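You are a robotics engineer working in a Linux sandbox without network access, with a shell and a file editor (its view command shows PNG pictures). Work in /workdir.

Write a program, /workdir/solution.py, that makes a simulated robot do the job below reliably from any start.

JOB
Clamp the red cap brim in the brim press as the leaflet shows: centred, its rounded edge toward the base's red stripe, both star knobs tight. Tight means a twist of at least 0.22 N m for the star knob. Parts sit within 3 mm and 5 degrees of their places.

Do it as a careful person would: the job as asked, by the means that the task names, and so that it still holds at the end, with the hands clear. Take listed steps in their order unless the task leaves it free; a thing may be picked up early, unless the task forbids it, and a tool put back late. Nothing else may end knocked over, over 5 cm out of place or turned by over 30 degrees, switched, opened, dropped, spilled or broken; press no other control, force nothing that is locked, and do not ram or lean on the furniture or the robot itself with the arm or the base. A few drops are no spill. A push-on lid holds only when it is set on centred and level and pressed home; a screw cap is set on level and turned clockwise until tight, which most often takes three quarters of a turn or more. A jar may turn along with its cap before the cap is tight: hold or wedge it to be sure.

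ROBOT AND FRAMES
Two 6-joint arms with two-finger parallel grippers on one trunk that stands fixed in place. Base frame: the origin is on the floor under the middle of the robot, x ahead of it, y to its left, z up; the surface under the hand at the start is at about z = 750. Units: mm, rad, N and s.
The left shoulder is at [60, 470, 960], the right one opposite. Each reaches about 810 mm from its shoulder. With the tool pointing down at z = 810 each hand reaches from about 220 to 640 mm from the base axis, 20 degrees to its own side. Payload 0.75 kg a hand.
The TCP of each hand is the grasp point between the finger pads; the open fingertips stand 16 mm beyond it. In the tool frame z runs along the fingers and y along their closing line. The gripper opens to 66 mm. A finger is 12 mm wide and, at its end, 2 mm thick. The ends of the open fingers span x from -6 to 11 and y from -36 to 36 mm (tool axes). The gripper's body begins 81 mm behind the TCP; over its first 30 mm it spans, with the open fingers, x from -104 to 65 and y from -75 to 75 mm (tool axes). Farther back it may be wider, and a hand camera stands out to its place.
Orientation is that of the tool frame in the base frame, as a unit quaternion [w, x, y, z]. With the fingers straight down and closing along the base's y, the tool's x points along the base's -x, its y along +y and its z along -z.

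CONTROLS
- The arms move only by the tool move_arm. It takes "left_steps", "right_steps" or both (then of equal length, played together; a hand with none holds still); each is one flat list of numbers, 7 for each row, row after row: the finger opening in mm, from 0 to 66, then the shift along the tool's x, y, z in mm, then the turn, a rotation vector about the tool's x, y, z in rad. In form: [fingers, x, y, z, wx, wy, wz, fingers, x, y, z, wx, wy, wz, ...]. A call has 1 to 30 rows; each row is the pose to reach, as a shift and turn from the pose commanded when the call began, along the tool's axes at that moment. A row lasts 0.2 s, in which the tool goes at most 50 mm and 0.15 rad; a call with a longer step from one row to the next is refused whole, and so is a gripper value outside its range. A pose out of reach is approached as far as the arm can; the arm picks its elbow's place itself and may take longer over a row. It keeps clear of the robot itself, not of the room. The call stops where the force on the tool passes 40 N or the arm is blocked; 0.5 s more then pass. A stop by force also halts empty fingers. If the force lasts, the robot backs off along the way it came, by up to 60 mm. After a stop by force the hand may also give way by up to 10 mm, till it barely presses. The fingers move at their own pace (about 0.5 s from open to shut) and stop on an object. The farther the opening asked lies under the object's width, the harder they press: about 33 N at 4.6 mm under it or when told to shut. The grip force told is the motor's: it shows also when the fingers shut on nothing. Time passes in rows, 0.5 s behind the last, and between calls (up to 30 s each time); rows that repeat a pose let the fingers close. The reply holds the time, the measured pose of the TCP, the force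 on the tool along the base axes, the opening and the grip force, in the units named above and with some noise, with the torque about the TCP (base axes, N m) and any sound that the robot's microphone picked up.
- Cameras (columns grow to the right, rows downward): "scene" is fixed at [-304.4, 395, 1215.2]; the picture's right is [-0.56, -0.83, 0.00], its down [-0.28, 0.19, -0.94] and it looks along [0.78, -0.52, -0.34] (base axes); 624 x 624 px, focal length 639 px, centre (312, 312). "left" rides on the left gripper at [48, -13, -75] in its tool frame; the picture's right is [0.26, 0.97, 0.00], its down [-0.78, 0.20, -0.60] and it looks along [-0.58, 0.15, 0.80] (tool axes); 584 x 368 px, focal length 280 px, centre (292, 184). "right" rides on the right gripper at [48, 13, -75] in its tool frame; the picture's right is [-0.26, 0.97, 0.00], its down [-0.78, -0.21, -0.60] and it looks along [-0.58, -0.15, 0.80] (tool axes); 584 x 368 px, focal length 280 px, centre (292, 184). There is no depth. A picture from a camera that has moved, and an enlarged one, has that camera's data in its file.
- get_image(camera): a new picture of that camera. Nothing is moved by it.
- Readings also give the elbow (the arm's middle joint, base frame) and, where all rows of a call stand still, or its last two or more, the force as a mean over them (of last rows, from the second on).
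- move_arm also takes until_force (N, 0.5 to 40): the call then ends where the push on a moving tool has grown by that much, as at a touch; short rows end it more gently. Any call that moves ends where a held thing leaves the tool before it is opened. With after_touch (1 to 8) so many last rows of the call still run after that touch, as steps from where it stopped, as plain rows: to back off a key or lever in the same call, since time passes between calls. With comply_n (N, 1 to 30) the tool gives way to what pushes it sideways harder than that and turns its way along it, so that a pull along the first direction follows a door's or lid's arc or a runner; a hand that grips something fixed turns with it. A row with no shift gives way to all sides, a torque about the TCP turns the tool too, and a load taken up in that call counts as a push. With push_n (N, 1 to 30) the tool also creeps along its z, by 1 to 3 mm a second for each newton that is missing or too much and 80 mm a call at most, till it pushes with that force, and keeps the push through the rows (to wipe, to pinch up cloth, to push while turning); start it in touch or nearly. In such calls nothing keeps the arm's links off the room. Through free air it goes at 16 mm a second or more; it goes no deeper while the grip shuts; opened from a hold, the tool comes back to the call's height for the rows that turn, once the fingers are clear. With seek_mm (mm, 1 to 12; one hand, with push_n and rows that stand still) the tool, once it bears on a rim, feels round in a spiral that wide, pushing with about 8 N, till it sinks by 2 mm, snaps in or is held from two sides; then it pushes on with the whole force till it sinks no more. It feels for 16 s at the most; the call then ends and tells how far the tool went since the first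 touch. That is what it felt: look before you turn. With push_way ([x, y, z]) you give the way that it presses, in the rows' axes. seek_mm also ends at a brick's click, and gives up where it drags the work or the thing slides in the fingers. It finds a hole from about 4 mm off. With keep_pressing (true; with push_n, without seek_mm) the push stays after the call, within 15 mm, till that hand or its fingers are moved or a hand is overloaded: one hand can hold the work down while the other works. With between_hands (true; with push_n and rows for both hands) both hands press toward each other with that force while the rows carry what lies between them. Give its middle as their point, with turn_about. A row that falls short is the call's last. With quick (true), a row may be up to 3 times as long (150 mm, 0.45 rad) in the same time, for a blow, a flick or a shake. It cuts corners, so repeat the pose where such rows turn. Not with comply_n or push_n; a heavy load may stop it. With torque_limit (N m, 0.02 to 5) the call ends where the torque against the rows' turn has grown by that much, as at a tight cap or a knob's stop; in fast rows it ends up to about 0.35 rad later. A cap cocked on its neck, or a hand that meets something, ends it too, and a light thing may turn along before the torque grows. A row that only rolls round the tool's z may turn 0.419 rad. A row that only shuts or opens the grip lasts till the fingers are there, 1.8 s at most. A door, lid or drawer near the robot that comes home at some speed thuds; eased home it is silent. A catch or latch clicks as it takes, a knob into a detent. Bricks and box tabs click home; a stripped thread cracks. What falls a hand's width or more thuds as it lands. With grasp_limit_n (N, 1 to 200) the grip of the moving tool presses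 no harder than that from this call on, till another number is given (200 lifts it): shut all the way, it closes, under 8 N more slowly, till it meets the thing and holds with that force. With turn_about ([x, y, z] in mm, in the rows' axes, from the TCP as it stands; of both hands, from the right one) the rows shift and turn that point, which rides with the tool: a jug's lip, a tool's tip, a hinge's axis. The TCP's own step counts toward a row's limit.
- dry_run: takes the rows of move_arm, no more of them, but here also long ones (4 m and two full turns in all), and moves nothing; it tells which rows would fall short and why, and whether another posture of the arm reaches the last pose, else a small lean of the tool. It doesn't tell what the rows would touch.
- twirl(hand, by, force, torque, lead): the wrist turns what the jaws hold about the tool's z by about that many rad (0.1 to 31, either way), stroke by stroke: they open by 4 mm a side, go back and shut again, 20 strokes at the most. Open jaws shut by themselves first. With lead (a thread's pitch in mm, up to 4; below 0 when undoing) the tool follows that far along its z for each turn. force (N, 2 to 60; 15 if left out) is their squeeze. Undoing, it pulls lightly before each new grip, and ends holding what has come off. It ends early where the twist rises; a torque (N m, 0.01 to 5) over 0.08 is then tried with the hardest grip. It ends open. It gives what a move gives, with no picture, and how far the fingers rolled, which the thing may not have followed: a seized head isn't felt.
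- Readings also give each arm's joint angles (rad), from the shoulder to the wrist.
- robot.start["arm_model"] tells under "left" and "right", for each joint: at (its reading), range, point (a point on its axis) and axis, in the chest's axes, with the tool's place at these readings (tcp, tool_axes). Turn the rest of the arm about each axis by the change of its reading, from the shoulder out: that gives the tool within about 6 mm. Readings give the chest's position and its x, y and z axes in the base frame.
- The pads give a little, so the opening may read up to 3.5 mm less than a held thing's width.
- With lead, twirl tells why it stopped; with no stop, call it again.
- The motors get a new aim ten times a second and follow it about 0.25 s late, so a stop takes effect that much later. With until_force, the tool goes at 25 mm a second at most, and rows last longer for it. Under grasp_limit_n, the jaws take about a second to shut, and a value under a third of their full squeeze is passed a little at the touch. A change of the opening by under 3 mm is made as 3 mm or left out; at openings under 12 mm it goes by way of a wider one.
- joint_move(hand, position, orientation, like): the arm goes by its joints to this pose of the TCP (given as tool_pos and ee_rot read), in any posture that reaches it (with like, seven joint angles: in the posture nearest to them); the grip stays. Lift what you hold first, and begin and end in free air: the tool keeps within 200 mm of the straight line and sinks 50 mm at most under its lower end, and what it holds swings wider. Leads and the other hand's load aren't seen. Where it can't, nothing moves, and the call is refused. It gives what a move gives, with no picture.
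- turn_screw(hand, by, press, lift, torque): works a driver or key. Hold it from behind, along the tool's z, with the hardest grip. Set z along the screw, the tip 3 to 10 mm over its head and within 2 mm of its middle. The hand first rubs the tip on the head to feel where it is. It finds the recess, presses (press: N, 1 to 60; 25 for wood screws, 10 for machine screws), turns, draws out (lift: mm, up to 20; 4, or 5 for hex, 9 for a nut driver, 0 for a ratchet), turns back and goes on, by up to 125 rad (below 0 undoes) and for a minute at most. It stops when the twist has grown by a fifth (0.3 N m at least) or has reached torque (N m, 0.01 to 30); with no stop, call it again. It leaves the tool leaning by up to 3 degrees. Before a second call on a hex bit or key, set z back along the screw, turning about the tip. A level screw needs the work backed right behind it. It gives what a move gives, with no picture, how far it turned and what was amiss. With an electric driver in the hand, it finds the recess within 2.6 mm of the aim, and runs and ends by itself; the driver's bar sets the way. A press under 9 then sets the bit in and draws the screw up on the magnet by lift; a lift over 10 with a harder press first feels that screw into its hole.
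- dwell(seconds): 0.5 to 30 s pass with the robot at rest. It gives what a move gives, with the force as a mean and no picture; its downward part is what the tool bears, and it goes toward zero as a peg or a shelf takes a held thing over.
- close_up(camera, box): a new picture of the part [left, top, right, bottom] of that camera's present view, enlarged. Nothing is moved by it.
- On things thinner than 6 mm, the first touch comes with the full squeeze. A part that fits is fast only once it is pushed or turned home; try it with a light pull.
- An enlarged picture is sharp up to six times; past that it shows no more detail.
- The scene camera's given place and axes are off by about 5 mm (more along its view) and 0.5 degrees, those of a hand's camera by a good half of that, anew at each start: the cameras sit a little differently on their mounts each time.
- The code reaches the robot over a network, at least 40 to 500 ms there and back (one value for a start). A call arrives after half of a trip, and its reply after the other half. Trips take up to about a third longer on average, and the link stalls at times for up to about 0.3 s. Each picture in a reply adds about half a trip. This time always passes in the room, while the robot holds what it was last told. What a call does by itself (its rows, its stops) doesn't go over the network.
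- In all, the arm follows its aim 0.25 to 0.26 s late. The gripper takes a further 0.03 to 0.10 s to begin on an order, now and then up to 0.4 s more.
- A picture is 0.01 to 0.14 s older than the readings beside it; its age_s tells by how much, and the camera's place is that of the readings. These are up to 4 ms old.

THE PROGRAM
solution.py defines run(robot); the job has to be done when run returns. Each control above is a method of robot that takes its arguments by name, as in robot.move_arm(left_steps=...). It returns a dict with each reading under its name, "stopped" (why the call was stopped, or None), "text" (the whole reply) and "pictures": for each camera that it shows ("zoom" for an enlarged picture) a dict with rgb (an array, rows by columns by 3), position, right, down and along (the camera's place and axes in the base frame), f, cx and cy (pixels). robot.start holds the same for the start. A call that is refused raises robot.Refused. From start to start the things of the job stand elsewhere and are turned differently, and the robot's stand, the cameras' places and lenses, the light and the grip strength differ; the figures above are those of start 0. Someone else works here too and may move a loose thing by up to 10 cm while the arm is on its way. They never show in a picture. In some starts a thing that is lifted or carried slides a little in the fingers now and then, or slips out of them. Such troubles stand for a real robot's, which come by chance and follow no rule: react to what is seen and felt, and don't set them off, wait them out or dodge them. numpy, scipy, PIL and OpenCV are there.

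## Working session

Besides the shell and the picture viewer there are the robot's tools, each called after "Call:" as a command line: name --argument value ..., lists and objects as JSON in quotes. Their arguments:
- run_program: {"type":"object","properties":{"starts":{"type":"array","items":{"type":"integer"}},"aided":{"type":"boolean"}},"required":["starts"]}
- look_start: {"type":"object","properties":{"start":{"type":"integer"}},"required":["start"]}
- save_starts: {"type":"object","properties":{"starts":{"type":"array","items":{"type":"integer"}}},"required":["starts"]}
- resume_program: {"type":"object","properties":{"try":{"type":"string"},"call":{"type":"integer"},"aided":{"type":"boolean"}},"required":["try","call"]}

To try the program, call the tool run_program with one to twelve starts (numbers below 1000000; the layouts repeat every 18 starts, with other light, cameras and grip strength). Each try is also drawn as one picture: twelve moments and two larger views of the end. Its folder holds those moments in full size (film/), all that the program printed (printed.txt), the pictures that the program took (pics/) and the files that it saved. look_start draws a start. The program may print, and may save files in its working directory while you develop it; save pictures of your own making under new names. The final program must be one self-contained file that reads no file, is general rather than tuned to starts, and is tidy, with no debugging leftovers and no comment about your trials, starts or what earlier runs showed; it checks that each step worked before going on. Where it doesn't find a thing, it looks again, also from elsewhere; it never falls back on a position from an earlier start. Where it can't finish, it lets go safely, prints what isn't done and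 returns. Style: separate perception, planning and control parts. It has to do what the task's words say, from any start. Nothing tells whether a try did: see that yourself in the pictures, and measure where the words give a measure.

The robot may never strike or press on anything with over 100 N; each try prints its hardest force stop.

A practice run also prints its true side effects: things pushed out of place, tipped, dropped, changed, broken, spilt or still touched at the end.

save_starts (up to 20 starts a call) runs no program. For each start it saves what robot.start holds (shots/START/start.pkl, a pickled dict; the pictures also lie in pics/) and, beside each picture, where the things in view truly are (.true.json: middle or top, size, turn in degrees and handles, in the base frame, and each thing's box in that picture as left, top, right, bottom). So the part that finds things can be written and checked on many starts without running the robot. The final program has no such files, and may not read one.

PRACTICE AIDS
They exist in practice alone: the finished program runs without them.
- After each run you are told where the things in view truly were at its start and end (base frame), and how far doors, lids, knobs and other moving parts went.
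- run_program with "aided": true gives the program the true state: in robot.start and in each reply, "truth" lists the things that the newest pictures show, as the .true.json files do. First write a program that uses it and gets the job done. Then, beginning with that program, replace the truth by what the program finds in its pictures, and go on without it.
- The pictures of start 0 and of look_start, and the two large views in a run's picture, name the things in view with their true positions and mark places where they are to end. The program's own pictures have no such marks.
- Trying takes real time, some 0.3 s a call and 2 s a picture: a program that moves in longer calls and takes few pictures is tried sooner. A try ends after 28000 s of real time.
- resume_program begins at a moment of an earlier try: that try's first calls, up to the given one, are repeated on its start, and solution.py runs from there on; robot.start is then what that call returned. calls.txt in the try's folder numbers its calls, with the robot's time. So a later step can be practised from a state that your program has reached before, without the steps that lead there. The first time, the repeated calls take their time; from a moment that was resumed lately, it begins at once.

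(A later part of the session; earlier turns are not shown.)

```bash
cd /workdir && cat src/65_skills.py
```

```text
# ======================================================================================
# Control: skills
# ======================================================================================

class Worker:
    """Looks about, takes up, sets down, drags and screws. One arm works, the other is parked."""

    PARKS = {hand: shift(300, y, TABLE + 360) @ tool_down(0) for hand, y in zip(HANDS, (440, -440))}
    STROKE = (-1.8, 2.2)       # the wrist's roll at the start and at the end of a stroke
    SEARCH = ((130, 0), (130, 0.05), (250, 0.05), (250, 0.1), (700, 0.15))   # radius, concession on the score
    TIGHT = 0.32               # N m beyond the friction of an idle stroke

    def __init__(self, robot):
        self.world = World(robot.start)
        self.link = Link(robot, self.world)
        self.eyes = Eyes(self.link, self.world)
        self.arms = self.link.arms
        self.reaches = {hand: Reach(self.world, hand) for hand in HANDS}
        self.blanks = {hand: self.eyes.view_of(hand, robot.start["pictures"][hand], robot.start) for hand in HANDS}
        self.busy = None

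    def terrain(self, without=None):
        return Terrain(self.world, self.eyes.known, self.eyes.edge, without)

    # ---- getting about

    def begin(self):
        for hand, arm in self.arms.items():
            arm.jump(self.world.joints_for(hand, self.PARKS[hand]))

    def park(self):
        if self.busy:
            self.travel(self.busy, self.PARKS[self.busy])
            self.busy = None

    def travel(self, hand, goal):
        """Go up, across and down to a tool pose in free air."""
        if self.busy != hand:
            self.park()
        self.busy, arm = hand, self.arms[hand]
        if not arm.in_step:
            arm.jump(arm.aim)
        near = finger_points(max(arm.opening, arm.reading("opening")))
        if arm.held:
            near = np.vstack([near, carry(arm.held.local, arm.held.kind.surface[0][::2])])
        arm.follow(self.reaches[hand].route(goal, self.terrain(), near))
        if norm(offset(arm.tool, goal)[:3]) > 15:
            arm.lose_step()
            raise Trouble(f"the {hand} arm fell short of its goal")

    def slide(self, hand, *goals, speed=12.0):
        """Go straight through these tool poses."""
        ends = (self.arms[hand].tool,) + goals
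        self.arms[hand].follow(np.vstack([self.reaches[hand].line(*pair) for pair in zip(ends, goals)]), speed)

    def rise(self, hand, height):
        self.slide(hand, *self.reaches[hand].raised(self.arms[hand].tool, np.linspace(0, height, 3))[1:], speed=20)

    def back_off(self, opening):
        """After trouble: free the fingers from what they touch but should not hold, and get clear."""
        if not self.busy:
            return
        arm = self.arms[self.busy]
        arm.in_step = False
        if not arm.held and arm.opening < opening:
            arm.relax()
            arm.open(opening)
        if arm.tool[2, 3] < TABLE + 170:
            self.rise(self.busy, min(TABLE + 190 - arm.tool[2, 3], 90))

    # ---- looking

    def tour(self, hand, points, need, count, close=False):
        """Pictures from several sides that cover these points according to need."""
        tools = self.reaches[hand].viewpoints(self.blanks[hand], points, need, count, self.terrain() if close else None)
        self.arms[hand].opening, views = WIDE_OPEN, []
        while tools:
            steps = np.abs(self.world.joints_for(hand, np.array(tools)) - self.arms[hand].q).max(1)
            self.travel(hand, tools.pop(steps.argmin()))
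            views.append(self.eyes.look(hand))
        return views

    def free_hands(self, point):
        """The hands that hold nothing, the handier one for this point first."""
        return sorted((hand for hand in HANDS if not self.arms[hand].held),
                      key=lambda hand: norm(self.reaches[hand].shoulder - point) - 60 * (hand == self.busy))

    def glance(self, hand, thing):
        """Take a picture from where the hand is. Gives whether the thing is in view; if so, it has to fit."""
        found = self.eyes.digest(self.eyes.look(hand), thing).get(thing)
        if found and not found.good:
            raise Lost(thing)
        return bool(found)

    def look_at(self, thing, count):
        """Measure a thing from several sides. Gives whether most pictures show it."""
        points = carry(self.world.pose(thing), thing.kind.surface[0][::8])
        views = self.tour(self.free_hands(points.mean(0))[0], points, np.ones(len(points)), count, close=True)
        fits = [self.eyes.digest(view, thing).get(thing) for view in views]
        return 2 * sum(found.good for found in fits if found) >= count

    def search(self, kind, around, stages, without=None, guesses=(), views=()):
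        """Find a thing, first near a point, then farther out. Gives its pose and the views.

        Each stage looks where the pictures so far show least, then closely at the best doubtful candidate.
        """
        eyes, views, examined = self.eyes, list(views), []

        def look(hand, points, need, count, close):
            for view in self.tour(hand, points, need, count, close):
                eyes.digest(view, without=without)
                views.append(view)

        for radius, concession in stages:
            (x0, y0), (x1, y1) = area = area_round(around, radius)
            points = np.mgrid[x0:x1:14j, y0:y1:14j, TABLE + 20:TABLE + 21].reshape(3, -1).T
            for hand in self.free_hands(around)[:1 + (radius > 300)]:
                look(hand, points, 0.1 ** eyes.coverage(views, points), 3, radius < 300)
            for again in (True, False):
                found = eyes.candidates(kind, views, area, 1, without, [*guesses, *examined])
                unmoved = bool(found and without) and norm(kind.middle_at(found[0][1]) - around) < 6
                if found and found[0][0] > kind.sure_score - max(concession, 0.15 * unmoved):
                    return found[0][1], views
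                fresh = [T for _, T in found if all(norm((T - other)[:3, 3]) > 30 for other in examined)]
                if not (again and fresh):
                    break
                examined.append(fresh[0])
                points = carry(fresh[0], kind.surface[0][::8])
                look(self.free_hands(points[0])[0], points, np.ones(len(points)), 2, True)
        raise Trouble(f"the {kind.name} is nowhere to be seen")

    def find(self, kind, views):
        """Search for a thing that these views did not show for sure. Gives them with the new ones."""
        T, more = self.search(kind, self.eyes.home(kind), self.SEARCH[2:], views=views)
        self.world.add(kind, *found_at(kind, T))
        self.review(more[len(views):])
        return more

    def refind(self, thing, guesses):
        """Search for a thing round the place where it was last; what sits on it is then measured anew."""
        world = self.world
        T, views = self.search(thing.kind, thing.kind.middle_at(world.pose(thing)), self.SEARCH, thing, guesses)
        world.put(thing, None, *found_at(thing.kind, T))
        for part in world.things:
            if part.parent is thing:
                world.put(part, thing, *part.prior)
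        self.review(views)

    def review(self, views):
        for view in views:
            self.eyes.digest(view)
        self.eyes.chart(views)

    # ---- taking up and setting down

    def approach(self, hand, thing, local, opening, distance):
        """Bring the open fingers round a thing, with two looks on the way."""
        arm, world = self.arms[hand], self.world
        goal = world.pose(thing) @ local
        way = (self.reaches[hand].backed(goal, distance, self.terrain(thing), finger_points(opening)) - goal)[:3, 3]
        arm.opening = opening
        self.travel(hand, shift(*way) @ goal)
        for shares, slack in (((0.85, 0.45), 8), ((0.3, 0), 4.5)):
            world.loosen(thing, spread_of(thing.kind, thing.local, 0.7, 0.1, 0.002, 0.005))
            self.glance(hand, thing)
            goals = [shift(*share * way) @ world.pose(thing) @ local for share in shares]
            self.slide(hand, *goals)
            if (miss := norm(offset(arm.tool, goals[-1])[:3])) > slack:
                raise Trouble(f"the fingers came to rest {miss:.0f} mm from their place at the {thing.kind.name}")

    def grip(self, hand, kind):
        arm = self.arms[hand]
        arm.shut(kind.grip.force)
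        if abs(arm.reading("opening") + 1.5 - kind.grip.width) > 4.5:
            raise Trouble(f"the fingers closed to {arm.reading('opening'):.0f} mm at the {kind.name}")

    def take(self, thing, hand, local):
        """Grip a thing with the tool at this pose in its axes, and lift it clear."""
        self.approach(hand, thing, local, thing.kind.grip.opening, 90)
        T = inv(self.arms[hand].tool) @ self.world.pose(thing)
        self.grip(hand, thing.kind)
        T = gripped(thing.kind, T)
        self.world.put(thing, hand, T, slip_spread(thing.kind, T, 0.8, 0.6))
        self.rise(hand, 50)
        self.check_hold(thing)

    def feel(self, thing):
        """Whether a thing is still in the fingers; if not, it is taken to lie below them."""
        if thing.parent in HANDS and self.arms[thing.parent].reading("opening") < thing.kind.grip.width / 2 - 3:
            T = thing.kind.resting(0, 0, *self.arms[thing.parent].tool[:2, 3], TABLE)
            self.world.put(thing, None, T, spread_of(thing.kind, T, 1, 1, 0.01, 0.01))
        return thing.parent in HANDS

    def check_hold(self, thing):
        """Feel that the thing is still held and see how it lies in the fingers. Gives what the picture shows."""
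        if not self.feel(thing):
            raise Lost(thing)
        view, before, trials = self.eyes.look(thing.parent), self.world.cov, []
        for slip in (0.3, 1.5, 4.5, 10):
            self.world.cov = before.copy()
            self.world.loosen(thing, slip_spread(thing.kind, thing.local, slip, 0.15 + slip / 10))
            trials.append((self.eyes.measure(view, thing).match - slip / 60, slip, self.world.cov))
            if max(trials)[0] > 0.85:
                break
        self.world.cov = max(trials)[2]
        return self.eyes.digest(view)

    def tool_over(self, seat, thing, height):
        """The tool pose that puts the held thing so high over a seat."""
        return shift(z=height) @ self.world.pose(seat.parent) @ seat.local @ inv(thing.local)

    def way_off(self, seat, thing):
        """How far a thing lies from a seat, along the room's axes."""
        return (self.world.pose(thing) - self.world.pose(seat.parent) @ seat.local)[:3, 3]

    def aim(self, thing, seat):
        """Look at the held thing and at the press under it."""
        seen = self.check_hold(thing)
        if seat.parent:
            press = [seen[part] for part in seen if part.kind in RIGID and seat.parent in (part, part.parent)]
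            if sum(found.points for found in press) > 100 and all(found.match < 0.9 * found.enough for found in press):
                raise Lost(seat.parent)
            if thing not in seen or not seen[thing].good:
                raise Trouble(f"the {thing.kind.name} is not seen in the fingers")

    def enter(self, thing, seat):
        """Lower the held thing into a seat. Gives whether it went in."""
        hand = thing.parent
        inside = max(seat.entry - 9, seat.drop - 2)
        self.slide(hand, *(self.tool_over(seat, thing, height) for height in (seat.entry + 14, inside)), speed=8)
        if not seat.parent:
            return True
        self.world.loosen(seat.parent, spread_of(BASE, seat.parent.local, 0.6, 0.01, 1e-4, 0.005))
        if thing.kind is KNOB:
            return self.start_thread(thing, seat)
        caught = max((seat.entry + inside) / 2 + 1, 2.5)
        if self.way_off(seat, thing)[2] > caught:
            return False
        found = self.check_hold(thing).get(thing)
        tilt = np.arccos(min(abs(self.world.pose(thing)[2, 2]), 1))
        if (found and not found.good) or tilt > (0.25 if thing.kind.small else 0.06):
            return False
        if inside > seat.drop + 3 and self.way_off(seat, thing)[2] < caught:
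            self.slide(hand, self.tool_over(seat, thing, seat.drop))
            caught = seat.drop + 4.5
        return self.way_off(seat, thing)[2] < caught and norm(self.way_off(seat, thing)[:2]) < 7

    def set_down(self, thing, seat):
        """Lower the held thing into a seat; where it catches, lift it, look, and try close beside."""
        hand = thing.parent
        self.travel(hand, self.tool_over(seat, thing, seat.entry + 25))
        for probe in seat.probes():
            self.aim(thing, seat)
            if self.enter(thing, probe):
                return
            self.rise(hand, 25 + seat.entry - self.way_off(seat, thing)[2])
        raise Trouble(f"the {thing.kind.name} catches on its way down")

    def let_go(self, thing, seat):
        """Open the fingers, rise, and see that the thing has stayed. A stud leaves it little play."""
        hand, world = thing.parent, self.world
        local = inv(world.pose(seat.parent)) @ world.pose(thing)
        if thing.kind is not KNOB:
            local[2, 3] = seat.local[2, 3]
        if seat.on_stud:
            local[:2, 3] = seat.local[:2, 3]
        self.arms[hand].open(min(thing.kind.grip.width + 16, WIDE_OPEN))
        world.put(thing, seat.parent, local, spread_of(thing.kind, local, 0.5 if seat.on_stud else 1.5, 1.5, 0.04, 0.03))
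        self.rise(hand, 45)
        with suppress(Lost):
            if self.glance(hand, thing):
                return
        if not self.look_at(thing, 2):
            raise Lost(thing)

    def centre(self, hand, local, seat, aside):
        """Close the fingers round a thing that lies so far aside in its seat, and so slide it toward the middle."""
        thing, arm, world = seat.thing, self.arms[hand], self.world
        place = inv(world.pose(seat.parent)) @ world.pose(thing) @ shift(y=-np.clip(aside, -2, 2))
        self.approach(hand, seat.parent, place @ local, thing.kind.grip.opening, 90)
        goal = world.pose(seat.parent) @ place @ local
        for _ in range(3):
            if abs(offset(goal, arm.tool)[1]) > 0.6:
                self.rise(hand, 30)
                self.slide(hand, goal, speed=8)
        self.grip(hand, thing.kind)
        arm.open(thing.kind.grip.opening)
        world.put(thing, seat.parent, place, spread_of(thing.kind, place, 0.7, 0.5, 0.01, 0.01))
        self.rise(hand, 45)

    def drop_off(self, hand):
        """As a last resort, lower what the hand holds until it touches, and let go."""
        arm = self.arms[hand]
        goal = shift(z=TABLE + 15 - arm.tool[2, 3]) @ arm.tool
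        with suppress(Trouble):
            path = self.reaches[hand].line(arm.tool, goal)
            arm.float_through(path, until_force=12)
        thing = arm.held
        self.world.put(thing, None, *found_at(thing.kind, self.world.pose(thing)))
        arm.open(WIDE_OPEN)
        self.rise(hand, 90)

    def roll_over(self, thing, hand, local, opening, tipped):
        """Take a mould that has fallen over, set it on an edge past its balance, and let it tip."""
        arm, world = self.arms[hand], self.world
        self.approach(hand, thing, local, opening, 90)
        T = inv(arm.tool) @ world.pose(thing)
        arm.shut(thing.kind.grip.force)
        world.put(thing, hand, T, slip_spread(thing.kind, T, 0.8, 0.6))
        self.rise(hand, 50)
        self.travel(hand, shift(z=25) @ tipped @ inv(T))
        self.slide(hand, tipped @ inv(T))
        world.put(thing, None, *found_at(thing.kind, tipped))
        arm.open(opening)
        self.slide(hand, shift(*-30 * unit(arm.tool[:2, 2]), 5) @ arm.tool, speed=30)
        self.rise(hand, 80)
        self.refind(thing, [])

    # ---- sliding things over the table

    def draw_clear(self, thing, hand, local, step):
        """Pinch a thing that is hemmed in, and slide it out by this step."""
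        arm, world = self.arms[hand], self.world
        self.approach(hand, thing, local, thing.kind.grip.opening, 90)
        arm.shut(thing.kind.grip.force)
        self.slide(hand, shift(*step, 3) @ arm.tool)
        world.put(thing, None, *found_at(thing.kind, shift(*step) @ world.pose(thing)))
        arm.open(thing.kind.grip.opening)
        self.rise(hand, 80)
        self.refind(thing, [thing.local])

    def haul(self, hand, step):
        """Pull the tool along against a load. The command leads by as much as the arm gives, mostly at the waist."""
        arm, reach, start = self.arms[hand], self.reaches[hand], self.arms[hand].tool
        swing = unit(np.cross(Z, start[:3, 3] - reach.shoulder))[:2]
        lead, count = BasePlanner.LEAD * (swing @ unit(step)) * swing, np.ceil(norm(step) / 20)
        for share in np.minimum(np.arange(1, count + 3) / count, 1):
            goal = share * step + lead
            arm.pull_to(reach.checked(self.world.joints_for(hand, shift(*goal) @ start)))
            gone = (arm.tool - start)[:2, 3]
            if norm(step - gone) < 6 or arm.reading("opening") < 3 or not arm.in_step:
                break
            lead = (goal - gone) / max(norm(goal - gone) / (2.5 * BasePlanner.LEAD), 1)
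        arm.relax()

    def drag(self, base, hand, local, stud, step):
        """Draw the base along by a stud, then find where it has got to."""
        arm, world = self.arms[hand], self.world
        self.approach(hand, base, local, BasePlanner.OPENING, 120)
        arm.shut(200)
        start, state = arm.tool, state_of(world.pose(base))[None]
        try:
            self.haul(hand, step)
        finally:
            for _ in range(20):
                state = BasePlanner.drawn(state, stud, (arm.tool - start)[None, :2, 3] / 20)
            T = shift(*state[0, :2], TABLE) @ turn_z(state[0, 2])
            world.put(base, None, T, spread_of(BASE, T, 10, 0.2, 0.001, 0.1))
        arm.open(BasePlanner.OPENING)
        self.rise(hand, 80)
        self.refind(base, [base.local])

    # ---- the knobs

    def stroke(self, hand, seat, press=0.0):
        """Turn the tool clockwise about a stud, to the end of a stroke. Gives whether the twist rose before."""
        arm = self.arms[hand]
        axis = shift(*(self.world.pose(seat.parent) @ seat.local)[:3, 3])
        angle = self.STROKE[1] - arm.q[5]
        turns = turn_z(-np.linspace(0, angle, 2 + int(abs(angle) / 0.14)))
        tools = shift(z=-press) @ axis @ turns @ inv(axis) @ arm.tool
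        path = self.reaches[hand].checked(self.world.joints_for(hand, tools))
        arm.float_through(path[:1])
        try:
            arm.float_through(path[1:], torque_limit=0.12)
        except Stopped:
            arm.float_through(arm.q[None])
            return True
        return False

    def start_thread(self, knob, seat):
        """Give the knob its first turn on the stud's tip. Gives whether it then stands a light pull."""
        hand, arm = knob.parent, self.arms[knob.parent]
        roll = arm.q[5]
        if self.stroke(hand, seat, press=6):
            arm.roll(roll - 1 - arm.q[5], 0.14)
            raise Trouble("the star knob binds on its stud")
        start = arm.tool
        for height in (9, 14):
            self.slide(hand, shift(z=height) @ start, speed=8)
            if (arm.tool - start)[2, 3] < height - 5.5:
                arm.relax()
                return True
        return False

    def draw_tight(self, hand, idle):
        """Turn on in small steps until the twist is well beyond that of an idle stroke."""
        arm = self.arms[hand]
        while arm.aim[5] < arm.model.high[5] - 0.15:
            arm.roll(0.05, 0.03)
            print("   twist", round(arm.twist, 2), round(idle, 2), round(arm.q[5], 2))
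            if arm.twist > idle + self.TIGHT:
                return True
        return False

    def knob_hold(self, hand, knob):
        """The strain, and the tool's pose in the knob's axes, of an upright hold at the start of a stroke."""
        holds = turn_z(np.arange(6) * WHOLE / 6) @ shift(z=KNOB.grip.station + 6) @ tool_down(0)
        tools = self.world.pose(knob) @ holds
        best = np.argmin(np.nan_to_num(np.abs(self.world.joints_for(hand, tools)[:, 5] - self.STROKE[0]), nan=9))
        return self.reaches[hand].strain(tools[best]), holds[best]

    def stand_on_stud(self, knob, seat, turned):
        """The knob is on its thread, so only its height and turn are in doubt; the base may have crept."""
        local = inv(self.world.pose(seat.parent)) @ self.world.pose(knob)
        local = shift(*seat.local[:2, 3], local[2, 3] - PITCH * turned / WHOLE) @ turn_z(heading(local[:3, 0]) - turned)
        self.world.put(knob, seat.parent, local, spread_of(KNOB, local, 0.3, 0.7, 0.002, 0.25))
        self.world.loosen(seat.parent, spread_of(BASE, seat.parent.local, 1.5, 0.01, 1e-4, 0.012))

    def tighten(self, seat):
        """Screw the knob on this seat down, stroke by stroke, and draw it tight."""
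        knob, world = seat.thing, self.world
        self.stand_on_stud(knob, seat, 0)
        hand = min(HANDS, key=lambda hand: self.knob_hold(hand, knob)[0] - 0.3 * (hand == self.busy))
        arm, idle = self.arms[hand], [0.14]
        self.approach(hand, knob, self.knob_hold(hand, knob)[1], KNOB.grip.opening, 60)
        for _ in range(16):
            self.grip(hand, KNOB)
            start = arm.q[5]
            if self.stroke(hand, seat):
                tight = self.draw_tight(hand, np.median(idle))
            else:
                tight, idle = False, idle + [arm.twist]
            print("   stroke", round(arm.q[5] - start, 2), round(arm.twist, 2), arm.tool[:3, 3].round(1), arm.reading("ft_force"), arm.reading("opening"), self.way_off(seat, knob).round(1), [t["centre"] for t in self.link.reply.get("truth", []) if t["name"] == "star knob"])
            self.stand_on_stud(knob, seat, arm.q[5] - start)
            arm.open(KNOB.grip.opening)
            if tight:
                self.rise(hand, 45)
                if self.way_off(seat, knob)[2] > 3.5:
                    raise Trouble("the star knob is stiff before it is down")
                return True
            arm.roll(self.STROKE[0] - arm.q[5], 0.4)
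            self.eyes.digest(self.eyes.look(hand), knob)
            goal = world.pose(knob) @ self.knob_hold(hand, knob)[1]
            if not arm.in_step:
                arm.jump(arm.aim)
            arm.roll(world.joints_for(hand, goal)[5] - arm.q[5], 0.4)
            if norm(offset(arm.tool, goal)[:3]) > 2:
                self.slide(hand, goal)
        raise Trouble("the star knob turns without getting tight")


def gripped(kind, T):
    """The pose in the tool of a thing at T once the fingers have centred it."""
    station = carry(T, np.array([[0, 0, kind.grip.station]]))[0]
    if kind.grip.spins == 2:
        turn = rot(np.cross(T[:3, 1], Y * np.sign(T[1, 1])))
    else:
        turn = rot(np.cross(T[:3, 2], unit(T[:3, 2] * (1, 0, 1))))
    return shift(*station * (1, 0, 1)) @ pose(turn, np.zeros(3)) @ shift(*-station) @ T


def slip_spread(kind, T, along, across):
    """The covariance of twist of a held thing that may have slid so far along and across the pads."""
    about = adjoint(inv(T) @ shift(*carry(T, np.array([[0, 0, kind.grip.station]]))[0]))
    pivot = 0.015 + along / (22 if kind is WASHER else 33)
    spread = about @ np.diag(np.square([along, across, along, across / 40, pivot, across / 40])) @ about.T
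    spread[5, 5] += ({KNOB: 0.4, BRIM: 0.08}.get(kind, 0) * across) ** 2
    return spread
```

```bash
cd /workdir && cat src/50_planning.py
```

```text
# ======================================================================================
# Planning: what is in the way, and how the arms get past it
# ======================================================================================

def finger_points(*openings):
    """Points along the fingers' long edges and faces."""
    levels = np.array(FINGER_TIP + FINGER_ROOT)[::-1]
    z = np.array([16, 12, 7, 1, -6, -15, -25, -36, -50, -66])
    back, front, inner, outer = (np.interp(z, levels[:, 0], column) for column in levels.T[1:])
    edges = [(back, inner), (front, inner), (back, outer), (front, outer), ((back + front) / 2, outer)]
    return np.vstack([np.c_[x, side * (y + opening / 2), z][:10 if i == 0 else 2]
                      for i, opening in enumerate(openings) for x, y in edges for side in (1, -1)])


# Centres of 12 mm balls that fill out the near side of the gripper's body and its cameras.
BODY_POINTS = np.array([(x, y, -93) for x in np.linspace(-92, 53, 8) for y in np.linspace(-63, 63, 7)]
                       + [(x, y, z) for x, z in ((-120, -125), (-120, -150), (55, -125)) for y in (-25, 0, 25)]
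                       + [(0, y, z) for y in (-45, 45) for z in (-130, -170, -210)])


class Terrain:
    """The heights of all that stands on the table. Where it was not seen to be bare, it counts as cluttered."""

    CLUTTER = 90.0
    MARGINS = ((0, 12), (2, 16), (4, 22), (8, 30), (16, 36), (28, 44))   # of fingers and of BODY_POINTS

    def __init__(self, world, known, edge, without=None):
        self.heights = np.full(TABLE_GRID.shape, TABLE, np.float32)
        for thing in world.things:
            if thing is not without and thing.parent not in HANDS:
                points = carry(world.pose(thing), thing.kind.cloud)
                np.maximum.at(self.heights, TABLE_GRID.index(points), points[:, 2].astype(np.float32))
        self.heights = cv2.morphologyEx(self.heights, cv2.MORPH_CLOSE, np.ones((3, 3), np.uint8))
        x = TABLE_GRID.point(*np.indices(known.shape))[..., 0]
        cluttered = ~known & ((x < STAND_FRONT) | (x > edge + 16))
        self.heights[cluttered] = np.maximum(self.heights[cluttered], TABLE + self.CLUTTER)
        self.known, self.maps = known, {}

    def grown(self, margin):
        if margin not in self.maps:
            self.maps[margin] = cv2.dilate(self.heights, disc(margin / TABLE_GRID.cell)) + margin - 1.5
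        return self.maps[margin]

    def room(self, tools, near_points):
        """How many of the margins the gripper keeps at each pose; `near_points` ride with the tool."""
        tools, kept = tools.astype(np.float32), True
        for points, margins in zip((near_points, BODY_POINTS), zip(*self.MARGINS)):
            points = carry(tools, points.astype(np.float32))
            cells = np.ravel_multi_index(TABLE_GRID.index(points), TABLE_GRID.shape)
            kept = kept & np.array([(points[..., 2] > self.grown(m).ravel()[cells]).all(-1) for m in margins])
        return kept.sum(0)

    @cached_property
    def free_radius(self):
        """How far each cell lies from the nearest step in height."""
        steps = cv2.morphologyEx(self.heights, cv2.MORPH_GRADIENT, np.ones((3, 3), np.uint8)) > 1.5
        flat = self.known & ~steps & (self.heights < TABLE + BOARD_TOP + 2)
        return ndimage.distance_transform_edt(flat) * TABLE_GRID.cell


class Reach:
    """What one arm can reach, and by which way."""

    def __init__(self, world, hand):
        self.world, self.hand, self.model = world, hand, world.arms[hand]

    @property
    def shoulder(self):
        return carry(self.world.stand(self.hand), self.model.shoulder[None])[0]

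    def strain(self, tools):
        """What each tool pose costs the arm: little in mid range, infinite beyond it."""
        q = self.world.joints_for(self.hand, tools)
        bends = q[..., [2, 4]]
        fine = ((q > self.model.low + 0.12) & (q < self.model.high - 0.12)).all(-1) & (bends > 0.28).all(-1)
        return np.where(fine, 16 * (np.maximum(0.62 - bends, 0) ** 2).sum(-1) + 0.08 * q[..., 5] ** 2, np.inf)

    def raised(self, tool, heights):
        """The pose raised by each height, and drawn in where the arm is too short for that."""
        tools = shift(z=heights) @ tool
        wrist = carry(tools, np.array([[0, 0, -self.model.lengths[2]]]))[..., 0, :] - self.shoulder
        longest = max(0.975 * self.model.lengths[:2].sum(), norm(wrist[0]))
        excess = np.maximum(norm(wrist[:, :2]) - np.sqrt(np.maximum(longest ** 2 - wrist[:, 2] ** 2, 0)), 0)
        return shift(*(-excess[:, None] * unit(wrist[:, :2])).T) @ tools

    def backed(self, tool, distance, terrain, near_points):
        """The pose drawn back along the fingers, or raised where there is no room or reach for that."""
        way = tool @ shift(z=-np.linspace(0, distance, 12))
        room = terrain.room(way, near_points)
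        if np.isfinite(self.strain(way[-1])) and room[-1] >= 3 and room.min() >= np.clip(room[0], 2, 4):
            return way[-1]
        return self.raised(tool, np.array([0, distance]))[1]

    def line(self, start, end):
        """Joint readings that take the tool straight from one pose to another."""
        twist = offset(start, end)
        shares = np.linspace(0, 1, 2 + int(norm(twist[:3]) / 12))[1:, None]
        return self.checked(self.world.joints_for(self.hand, start @ nudge(shares * twist)))

    def checked(self, path):
        if not ((path > self.model.low + 0.03) & (path < self.model.high - 0.03)).all():
            raise Trouble(f"the way leads out of the {self.hand} arm's reach")
        return path

    def route(self, goal, terrain, near_points):
        """Joint readings up, across and down to a tool pose, as low as leaves good room."""
        ends, options = (self.world.pose(self.hand), goal), []
        for level in min(end[2, 3] for end in ends) + np.array([0, 25, 50, 75, 100, 130, 160, 200, 250]):
            lifts = [self.raised(end, np.linspace(0, max(level - end[2, 3], 0), 5)) for end in ends]
            up, down = self.world.joints_for(self.hand, np.array(lifts))
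            path = np.vstack([up[1:], down[::-1]])
            if ((path > self.model.low + 0.03) & (path < self.model.high - 0.03)).all():
                across = self.world.tool(self.hand, np.linspace(up[-1], down[-1], 60))
                options.append((terrain.room(across, near_points).min(), -level, path))
        room, _, path = max(options, key=lambda option: option[:2], default=(0, 0, None))
        if room < 3:
            raise Trouble(f"the {self.hand} arm finds no clear way")
        return path

    def viewpoints(self, view, points, need, count, terrain=None):
        """Tool poses whose pictures, masked like `view`, cover the points according to need."""
        x, y, z, yaw, lean = (a.ravel() for a in np.meshgrid(
            np.arange(240, 530, 70), self.shoulder[1] - np.sign(self.shoulder[1]) * np.arange(0, 560, 60),
            [TABLE + 260] + [TABLE + 170] * (terrain is not None), np.arange(12) * WHOLE / 12, [-0.5, -0.25, 0, 0.3]))
        tools = shift(x, y, z) @ tool_down(yaw, lean)
        tools = tools[self.strain(tools) < 0.7]
        if terrain:
            tools = tools[terrain.room(tools, finger_points(WIDE_OPEN)) == len(terrain.MARGINS)]
        shown = view.shows(carry(inv(tools @ self.world.mount(self.hand)), points), 250 if terrain else 400)
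        chosen = []
        for _ in range(count):
            best = np.argmax(shown @ need)
            chosen.append(tools[best])
            need = need * (1 - 0.5 * shown[best])
            shown[norm(tools[:, :3, 3] - tools[best, :3, 3]) < 80] *= 0.7
            shown[best] = 0
        return chosen


# ======================================================================================
# Planning: grasps, and places to change them
# ======================================================================================

@dataclass(eq=False)
class Seat:
    """A place for a thing: its pose in `parent`, and heights above that pose."""
    kind: Kind
    local: np.ndarray
    entry: float = 0.0      # where it may first touch on the way down
    drop: float = 1.0       # where it is let go
    parent: Thing = None
    thing: Thing = None     # what sits there
    done: bool = False

    @property
    def on_stud(self):
        return self.parent is not None and self.kind not in (LOWER, BRIM)

    def probes(self):
        """The seat, then places on a spiral round it at which to feel for its mouth."""
        count = np.arange(18 if self.parent and self.kind is not BRIM else 3)
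        radius = 0.85 * np.sqrt(count) * (len(count) > 3)
        along, across = (1.4, 0.7) if self.kind.grip.spins == 2 else (1, 1)
        steps = shift(along * radius * np.cos(2.4 * count), across * radius * np.sin(2.4 * count))
        return [replace(self, local=self.local @ step) for step in steps @ turn_z(0.003 * radius * np.sin(1.7 * count))]


class Errand:
    """The cheapest way to get a thing to its seat, putting it down for a new grasp where need be."""

    ROOM_COSTS = np.array([np.inf, 5, 2, 0.7, 0, 0, 0])
    RISE, LIFTS = 25.0, (0, 2, 4, 7)
    TIP = 1.15              # rad by which a mould is rolled to pass its balance

    def __init__(self, world, reaches, terrain, thing, seat):
        self.world, self.reaches, self.terrain, self.thing, self.seat = world, reaches, terrain, thing, seat
        self.kind, self.grip = thing.kind, thing.kind.grip
        self.fingers = finger_points(self.grip.opening, self.grip.width + 6)

    def costs(self, poses, holds, rise, most_slant=0.16):
        """For each hand, pose, twin and hold, the cost of having the tool there and `rise` above."""
        local = (self.kind.twins[:, None] @ holds).reshape(-1, 4, 4)
        down, slant = -poses[:, 2, :3] @ local[:, :3, 2].T, np.abs(poses[:, 2, :3] @ local[:, :3, 1].T)
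        i, j = np.nonzero((down > 0.55) & (slant < np.maximum(slant.min(1, keepdims=True) + 0.05, most_slant)))
        tools = poses[i] @ local[j]
        cost = np.array([np.maximum(reach.strain(tools), reach.strain(shift(z=rise) @ tools))
                         for reach in self.reaches.values()]) + 3 * np.arccos(np.minimum(down[i, j], 1)) ** 2
        for part in np.array_split(np.flatnonzero(np.isfinite(cost).any(0)), len(tools) // 4000 + 1):
            cost[:, part] += self.ROOM_COSTS[self.terrain.room(tools[part], self.fingers)]
        out = np.full((len(HANDS),) + down.shape, np.inf)
        out[:, i, j] = cost + 6 * slant[i, j]
        return out.reshape(len(HANDS), len(poses), -1, len(holds))

    def seat_costs(self, seat, holds):
        """As `costs`, at a seat. A knob goes on its stud only when held along the tool's axis."""
        T = shift(z=seat.drop + 1) @ self.world.pose(seat.parent) @ seat.local
        cost = self.costs(T[None], holds, max(seat.entry - seat.drop, 0) + self.RISE)[:, 0]
        if self.kind is KNOB and seat.parent:
            star = carry(inv(holds), np.array([[0, 0, self.grip.station]]))[:, 0]
            cost[..., (holds[:, 2, 2] > -np.cos(0.1)) | (np.abs(star[:, 0]) > 2.5)] = np.inf
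        return cost

    @cached_property
    def stopovers(self):
        """Resting poses on free, flat places."""
        grid, free = TABLE_GRID, self.terrain.free_radius.copy()
        cells = grid.point(*np.indices(grid.shape))
        free[np.min([norm(cells - reach.shoulder[:2]) for reach in self.reaches.values()], 0) > 600] = 0
        poses = []
        while len(poses) < 400 and free.max() > 32:
            best = np.unravel_index(np.argmax(np.minimum(free, 60) - np.abs(cells[..., 1] - self.midway) / 10
                                              - 100 * (free <= 32)), grid.shape)
            free[norm(cells - cells[best]) < 45] = 0
            for roll, period in self.kind.rests[:{KNOB: 3, SLEEVE: 2}.get(self.kind, 1)]:
                yaws = np.arange(0, period - 0.01, WHOLE / 12) if roll or self.grip.spins < 3 else np.zeros(1)
                poses += list(self.kind.resting(roll, yaws, *cells[best], self.terrain.heights[best]))
        poses = np.reshape(poses, (-1, 4, 4))
        return poses[self.terrain.free_radius[grid.index(carry(poses, self.kind.surface[0]))].min(1) > 10]

    @property
    def midway(self):
        return self.world.pose(self.seat.parent)[1, 3]

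    @cached_property
    def tables(self):
        """The cost of each hand and hold at each stopover, and the cost of going on from each."""
        holds, fees = self.grip.holds
        at = self.costs(shift(z=1) @ self.stopovers, holds, self.RISE).min(2)
        togo = self.seat_costs(self.seat, holds).min(1)
        for _ in range(2):
            onward = (at + (togo + fees)[:, None]).min((0, 2)) + self.grip.bother
            togo = np.minimum(togo, (at + onward[:, None]).min(1, initial=np.inf))
        return togo, onward

    def grasp(self, shunned=()):
        """The hand, and the tool's pose in the thing's axes, with which to take it up; None if it is hemmed in."""
        holds, fees = self.grip.holds
        T = self.world.pose(self.thing)
        level = turn_z(np.arctan2(-T[2, 0], T[2, 1]) * (self.grip.spins > 2 and abs(T[2, 2]) < 0.95))
        here = self.costs((T @ level)[None], holds, self.RISE, 0.5)[:, 0] + fees
        if np.isinf(here.min()):
            return None
        local = level @ self.kind.twins[:, None] @ holds
        for tool in shunned:
            here += 3 * (norm(offset(tool, T @ local.reshape(-1, 4, 4)) / np.repeat([25, 0.4], 3)) < 1
                         ).reshape(local.shape[:2])
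        total = here + self.seat_costs(self.seat, holds).min(1)[:, None]
        if total.min() > here.min() + self.grip.bother + 1:
            total = here + self.tables[0][:, None]
        if np.isinf(total.min()):
            raise Trouble(f"no hand can bring the {self.kind.name} to its place")
        hand, twin, hold = np.unravel_index(total.argmin(), total.shape)
        return HANDS[hand], local[twin, hold]

    def effort(self, tools, fingers):
        """For each hand, the cost of having the tool at these poses."""
        room = self.terrain.room(tools.reshape(-1, 4, 4), fingers).reshape(tools.shape[:-2])
        return np.array([np.maximum(reach.strain(tools), reach.strain(shift(z=self.RISE) @ tools))
                         for reach in self.reaches.values()]) + self.ROOM_COSTS[room]

    def rollover(self):
        """For a mould that has fallen over: a hand, a hold, the opening, and the pose from which it tips back."""
        T = self.world.pose(self.thing)
        roll = np.copysign(HALF if T[2, 2] < -0.7 else QUARTER, T[2, 1])
        section = carry(turn_x(roll), self.kind.cloud[np.abs(self.kind.cloud[:, 0]) < 6])
        (_, left, _), (_, right, top) = section.min(0), section.max(0)
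        yaw, tilt = (a.ravel() for a in np.meshgrid((0, HALF), np.linspace(-0.5, 0.5, 5)))
        holds = turn_x(-roll) @ shift(0, (left + right) / 2, top) @ tool_down(yaw, tilt) @ shift(-3, 0, -6)
        opening = min(right - left + 36, WIDE_OPEN)
        tipped = self.kind.twins @ self.kind.resting(roll - np.copysign(self.TIP, roll), 0, 0, 0, np.c_[[1, 7, 18]])
        poses = self.stopovers[:, None, None] @ tipped
        cost = self.effort(poses[..., None, :, :] @ holds, finger_points(opening))
        cost += np.minimum(self.tables[1], 100)[:, None, None, None] + tipped[..., 2, 3, None]
        cost = cost.reshape(len(HANDS), -1, len(holds)) + self.effort(T @ holds, finger_points(opening))[:, None]
        if np.isinf(cost.min(initial=np.inf)):
            raise Trouble(f"no hand can turn the {self.kind.name} upright")
        hand, place, hold = np.unravel_index((cost + 3 * tilt ** 2).argmin(), cost.shape)
        return HANDS[hand], holds[hold], opening, poses.reshape(-1, 4, 4)[place]

    def pinch(self):
        """For a thing that is hemmed in: a hand, a hold that leans sideways to clear the obstacle, and the way out."""
        T, rolls = self.world.pose(self.thing), np.array([-0.45, -0.35, -0.25, 0.25, 0.35, 0.45])
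        yaw, roll, tilt = (a.ravel() for a in np.meshgrid(np.arange(2) * HALF, rolls, np.linspace(-0.5, 0.5, 7)))
        local = shift(z=self.grip.station) @ turn_x(roll) @ tool_down(yaw, tilt) @ shift(-3, 0, -6)
        cost = self.effort(T @ local, self.fingers) + 10 * roll ** 2 + 3 * tilt ** 2
        hand, best = np.unravel_index(cost.argmin(), cost.shape)
        if np.isinf(cost.min()):
            raise Trouble(f"no hand can take hold of the {self.kind.name}")
        return HANDS[hand], local[best], -np.sign(roll[best]) * self.RISE * unit(T[:2, 1])

    def destination(self, aside=False):
        """The seat or a stopover, so turned and with such a drop that the thing can be let go there as it is held."""
        hand, holds = HANDS.index(self.thing.parent), inv(self.thing.local)[None]
        options = [(np.inf, None, 0)]
        for lift in self.LIFTS:
            if not aside and self.seat.drop + lift <= self.seat.entry - 2:
                seat = replace(self.seat, drop=self.seat.drop + lift)
                cost = self.seat_costs(seat, holds)[hand, :, 0] + lift
                options.append((cost.min(), seat, cost.argmin()))
        if min(option[0] for option in options) > self.grip.bother + 1 and len(self.stopovers):
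            for lift in self.LIFTS:
                cost = self.costs(shift(z=1 + lift) @ self.stopovers, holds, self.RISE)[hand, :, :, 0]
                cost += np.minimum(self.tables[1], 100)[:, None] + lift
                best, twin = np.unravel_index(cost.argmin(), cost.shape)
                options.append((cost.min(), Seat(self.kind, self.stopovers[best], drop=1 + lift), twin))
        _, seat, twin = min(options, key=lambda option: option[0])
        if seat is None:
            raise Trouble(f"the {self.kind.name} cannot be set down as it is held")
        return replace(seat, local=seat.local @ self.kind.twins[twin])


# ======================================================================================
# Planning: a place for the base
# ======================================================================================

class BasePlanner:
    """The base is too heavy to lift, but slides when drawn by a stud. States are (x, y, yaw)."""

    UPRIGHT_REACH, DRAG_REACH = 560.0, 640.0   # from the shoulder, with the tool upright and leant
    GYRATION, STEP = 111.0, 12.0
    HEIGHT, OPENING, LEAD = 42.0, 36.0, 25.0   # of the grip on the stud; how far the command runs ahead
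    RIM = np.array([(x, y, 0) for x in np.linspace(-135, 135, 9) for y in (-42, 0, 42) if y or abs(x) == 135])

    def __init__(self, world, reaches, terrain, seats):
        self.world, self.reaches, self.terrain, self.seats = world, reaches, terrain, seats
        self.shoulders = np.array([reach.shoulder[:2] for reach in reaches.values()])
        self.gap = ndimage.distance_transform_edt(terrain.known & (terrain.heights < TABLE + 2)) * TABLE_GRID.cell

    @staticmethod
    def lever(states, x):
        return np.asarray(x)[..., None] * np.stack([np.cos(states[:, 2]), np.sin(states[:, 2])], -1)

    @classmethod
    def drawn(cls, states, stud, step):
        """The states after a stud was drawn by a short step."""
        lever = cls.lever(states, stud)
        turn = (lever[:, 0] * step[:, 1] - lever[:, 1] * step[:, 0]) / (STUD_X ** 2 + cls.GYRATION ** 2)
        states = states + np.c_[lever + step, turn]
        return states - np.c_[cls.lever(states, stud), 0 * turn]

    def clearance(self, states):
        return self.gap[TABLE_GRID.index(carry(shift(*states.T[:2]) @ turn_z(states[:, 2]), self.RIM))].min(1)

    def awkwardness(self, states):
        """How far the tools would have to lean at the seats, and how many things would change hands."""
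        total = np.maximum(25 - self.clearance(states), 0) / 15
        backs = inv(shift(*states.T[:2]) @ turn_z(states[:, 2]))
        for thing in (thing for thing in self.world.things if thing.kind in (SLEEVE, KNOB) and not thing.parent):
            local = carry(backs, thing.kind.middle_at(thing.local)[None])[:, 0, :2]
            total += np.maximum(75 - norm(np.maximum(np.abs(local) - (130, 30), 0)), 0) / 15
        for seat in self.seats:
            ways = states[:, :2] + self.lever(states, seat.local[0, 3]) - self.shoulders[:, None]
            along = np.abs((ways * self.lever(states, 1)).sum(-1)) if seat.kind.grip.spins < 3 else norm(ways)
            with np.errstate(invalid="ignore"):
                beyond = along - np.sqrt(self.UPRIGHT_REACH ** 2 - norm(ways) ** 2 + along ** 2 + 1e-6)
            beyond = np.nan_to_num(beyond, nan=500)
            cost = (np.maximum(beyond + 25, 0) / 25) ** 2 if seat.kind is KNOB else (np.maximum(beyond, 0) / 90) ** 2
            cost += np.maximum(beyond - (10 if seat.kind is KNOB else 110), 0)
            places = [self.world.pose(thing)[:2, 3] for thing in self.world.all(seat.kind)]
            own = norm(self.shoulders - np.mean(places, 0)).argmin()
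            change = seat.kind.grip.bother if seat.kind.small else 30   # there is seldom room to put a large thing
            total += np.minimum(cost[own], cost[1 - own] + change)
        return total

    def drags(self, start, fee):
        """First drags (stud's x, shift) of the best plans of up to three drags, each costing `fee`; None is to stay."""
        states, spent, firsts = start[None], np.zeros(1), np.zeros((1, 3))
        tightest = min(self.clearance(states)[0] - 2, 8)
        plans = [(self.awkwardness(states), firsts)]
        for depth in range(3):
            index, stud, way = (a.ravel() for a in np.meshgrid(
                np.arange(len(states)), (-STUD_X, STUD_X), np.arange(24) * WHOLE / 24))
            states, spent, firsts, found = states[index], spent[index] + fee, firsts[index], []
            step = self.STEP * np.c_[np.cos(way), np.sin(way)]
            hands = np.ones((len(states), len(HANDS)), bool)
            for count in range(1, 22):
                hands &= norm((states[:, :2] + self.lever(states, stud))[:, None] - self.shoulders) < self.DRAG_REACH
                states = self.drawn(states, stud, step)
                gap = self.clearance(states)
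                spent = spent + self.STEP / 200 + (np.maximum(22 - gap, 0) / 25) ** 2
                firsts = firsts if depth else np.c_[stud, count * step]
                fine = (gap >= tightest) & hands.any(1)
                states, spent, firsts, stud, step, hands = (a[fine] for a in (states, spent, firsts, stud, step, hands))
                found += [(states, spent, firsts)] * (count > 2)
            states, spent, firsts = (np.concatenate(parts) for parts in zip(*found))
            order = np.argsort(spent)
            order = order[np.unique(np.round(states[order] / (8, 8, 0.06)), axis=0, return_index=True)[1]]
            states, spent, firsts = states[order], spent[order], firsts[order]
            plans.append((spent + self.awkwardness(states), firsts))
            order = np.unique(np.r_[np.argsort(plans[-1][0])[:100], np.arange(0, len(spent), len(spent) // 250 + 1)])
            states, spent, firsts = states[order], spent[order], firsts[order]
        totals, firsts = (np.concatenate(parts) for parts in zip(*plans))
        order = np.argsort(totals)
        order = order[np.sort(np.unique(firsts[order], axis=0, return_index=True)[1])]
        return [(first[0], first[1:]) if first[0] else None for first in firsts[order[:40]]]

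    def hold(self, base, stud, step):
        """The hand, and the tool's pose in the base's axes, that pushes the stud with a pad; or None."""
        yaw, lean = (a.ravel() for a in np.meshgrid(np.arange(36) * WHOLE / 36, np.arange(-0.6, 0.61, 0.1)))
        local = shift(stud, 0, self.HEIGHT) @ tool_down(yaw, lean) @ shift(-2, 0, -4)
        tools = self.world.pose(base) @ local
        askew = np.arccos(np.minimum(np.abs(tools[:, :2, 1] @ unit(step)), 1))
        cost = np.where(askew < 0.8, 3 * askew ** 2 + 3 * lean ** 2, np.inf)
        for share in (0, 0.5, 1):
            cost += Errand.ROOM_COSTS[self.terrain.room(shift(*share * step) @ tools, finger_points(self.OPENING))]
        moves = (shift(), shift(z=75), shift(*(step + self.LEAD * unit(step))), shift(*step, 75))
        cost = cost + [np.max([reach.strain(move @ tools) for move in moves], 0) for reach in self.reaches.values()]
        hand, best = np.unravel_index(cost.argmin(), cost.shape)
        return (HANDS[hand], local[best]) if np.isfinite(cost.min()) else None

    def next_drag(self, base, fee):
        """The hand, hold, stud and shift of the best drag that can be done; None if it had best stay."""
        for drag in self.drags(state_of(self.world.pose(base)), fee):
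            if drag is None:
                break
            if hold := self.hold(base, *drag):
                return *hold, *drag
        return None


def state_of(T):
    return np.r_[T[:2, 3], heading(T[:3, 0])]
```

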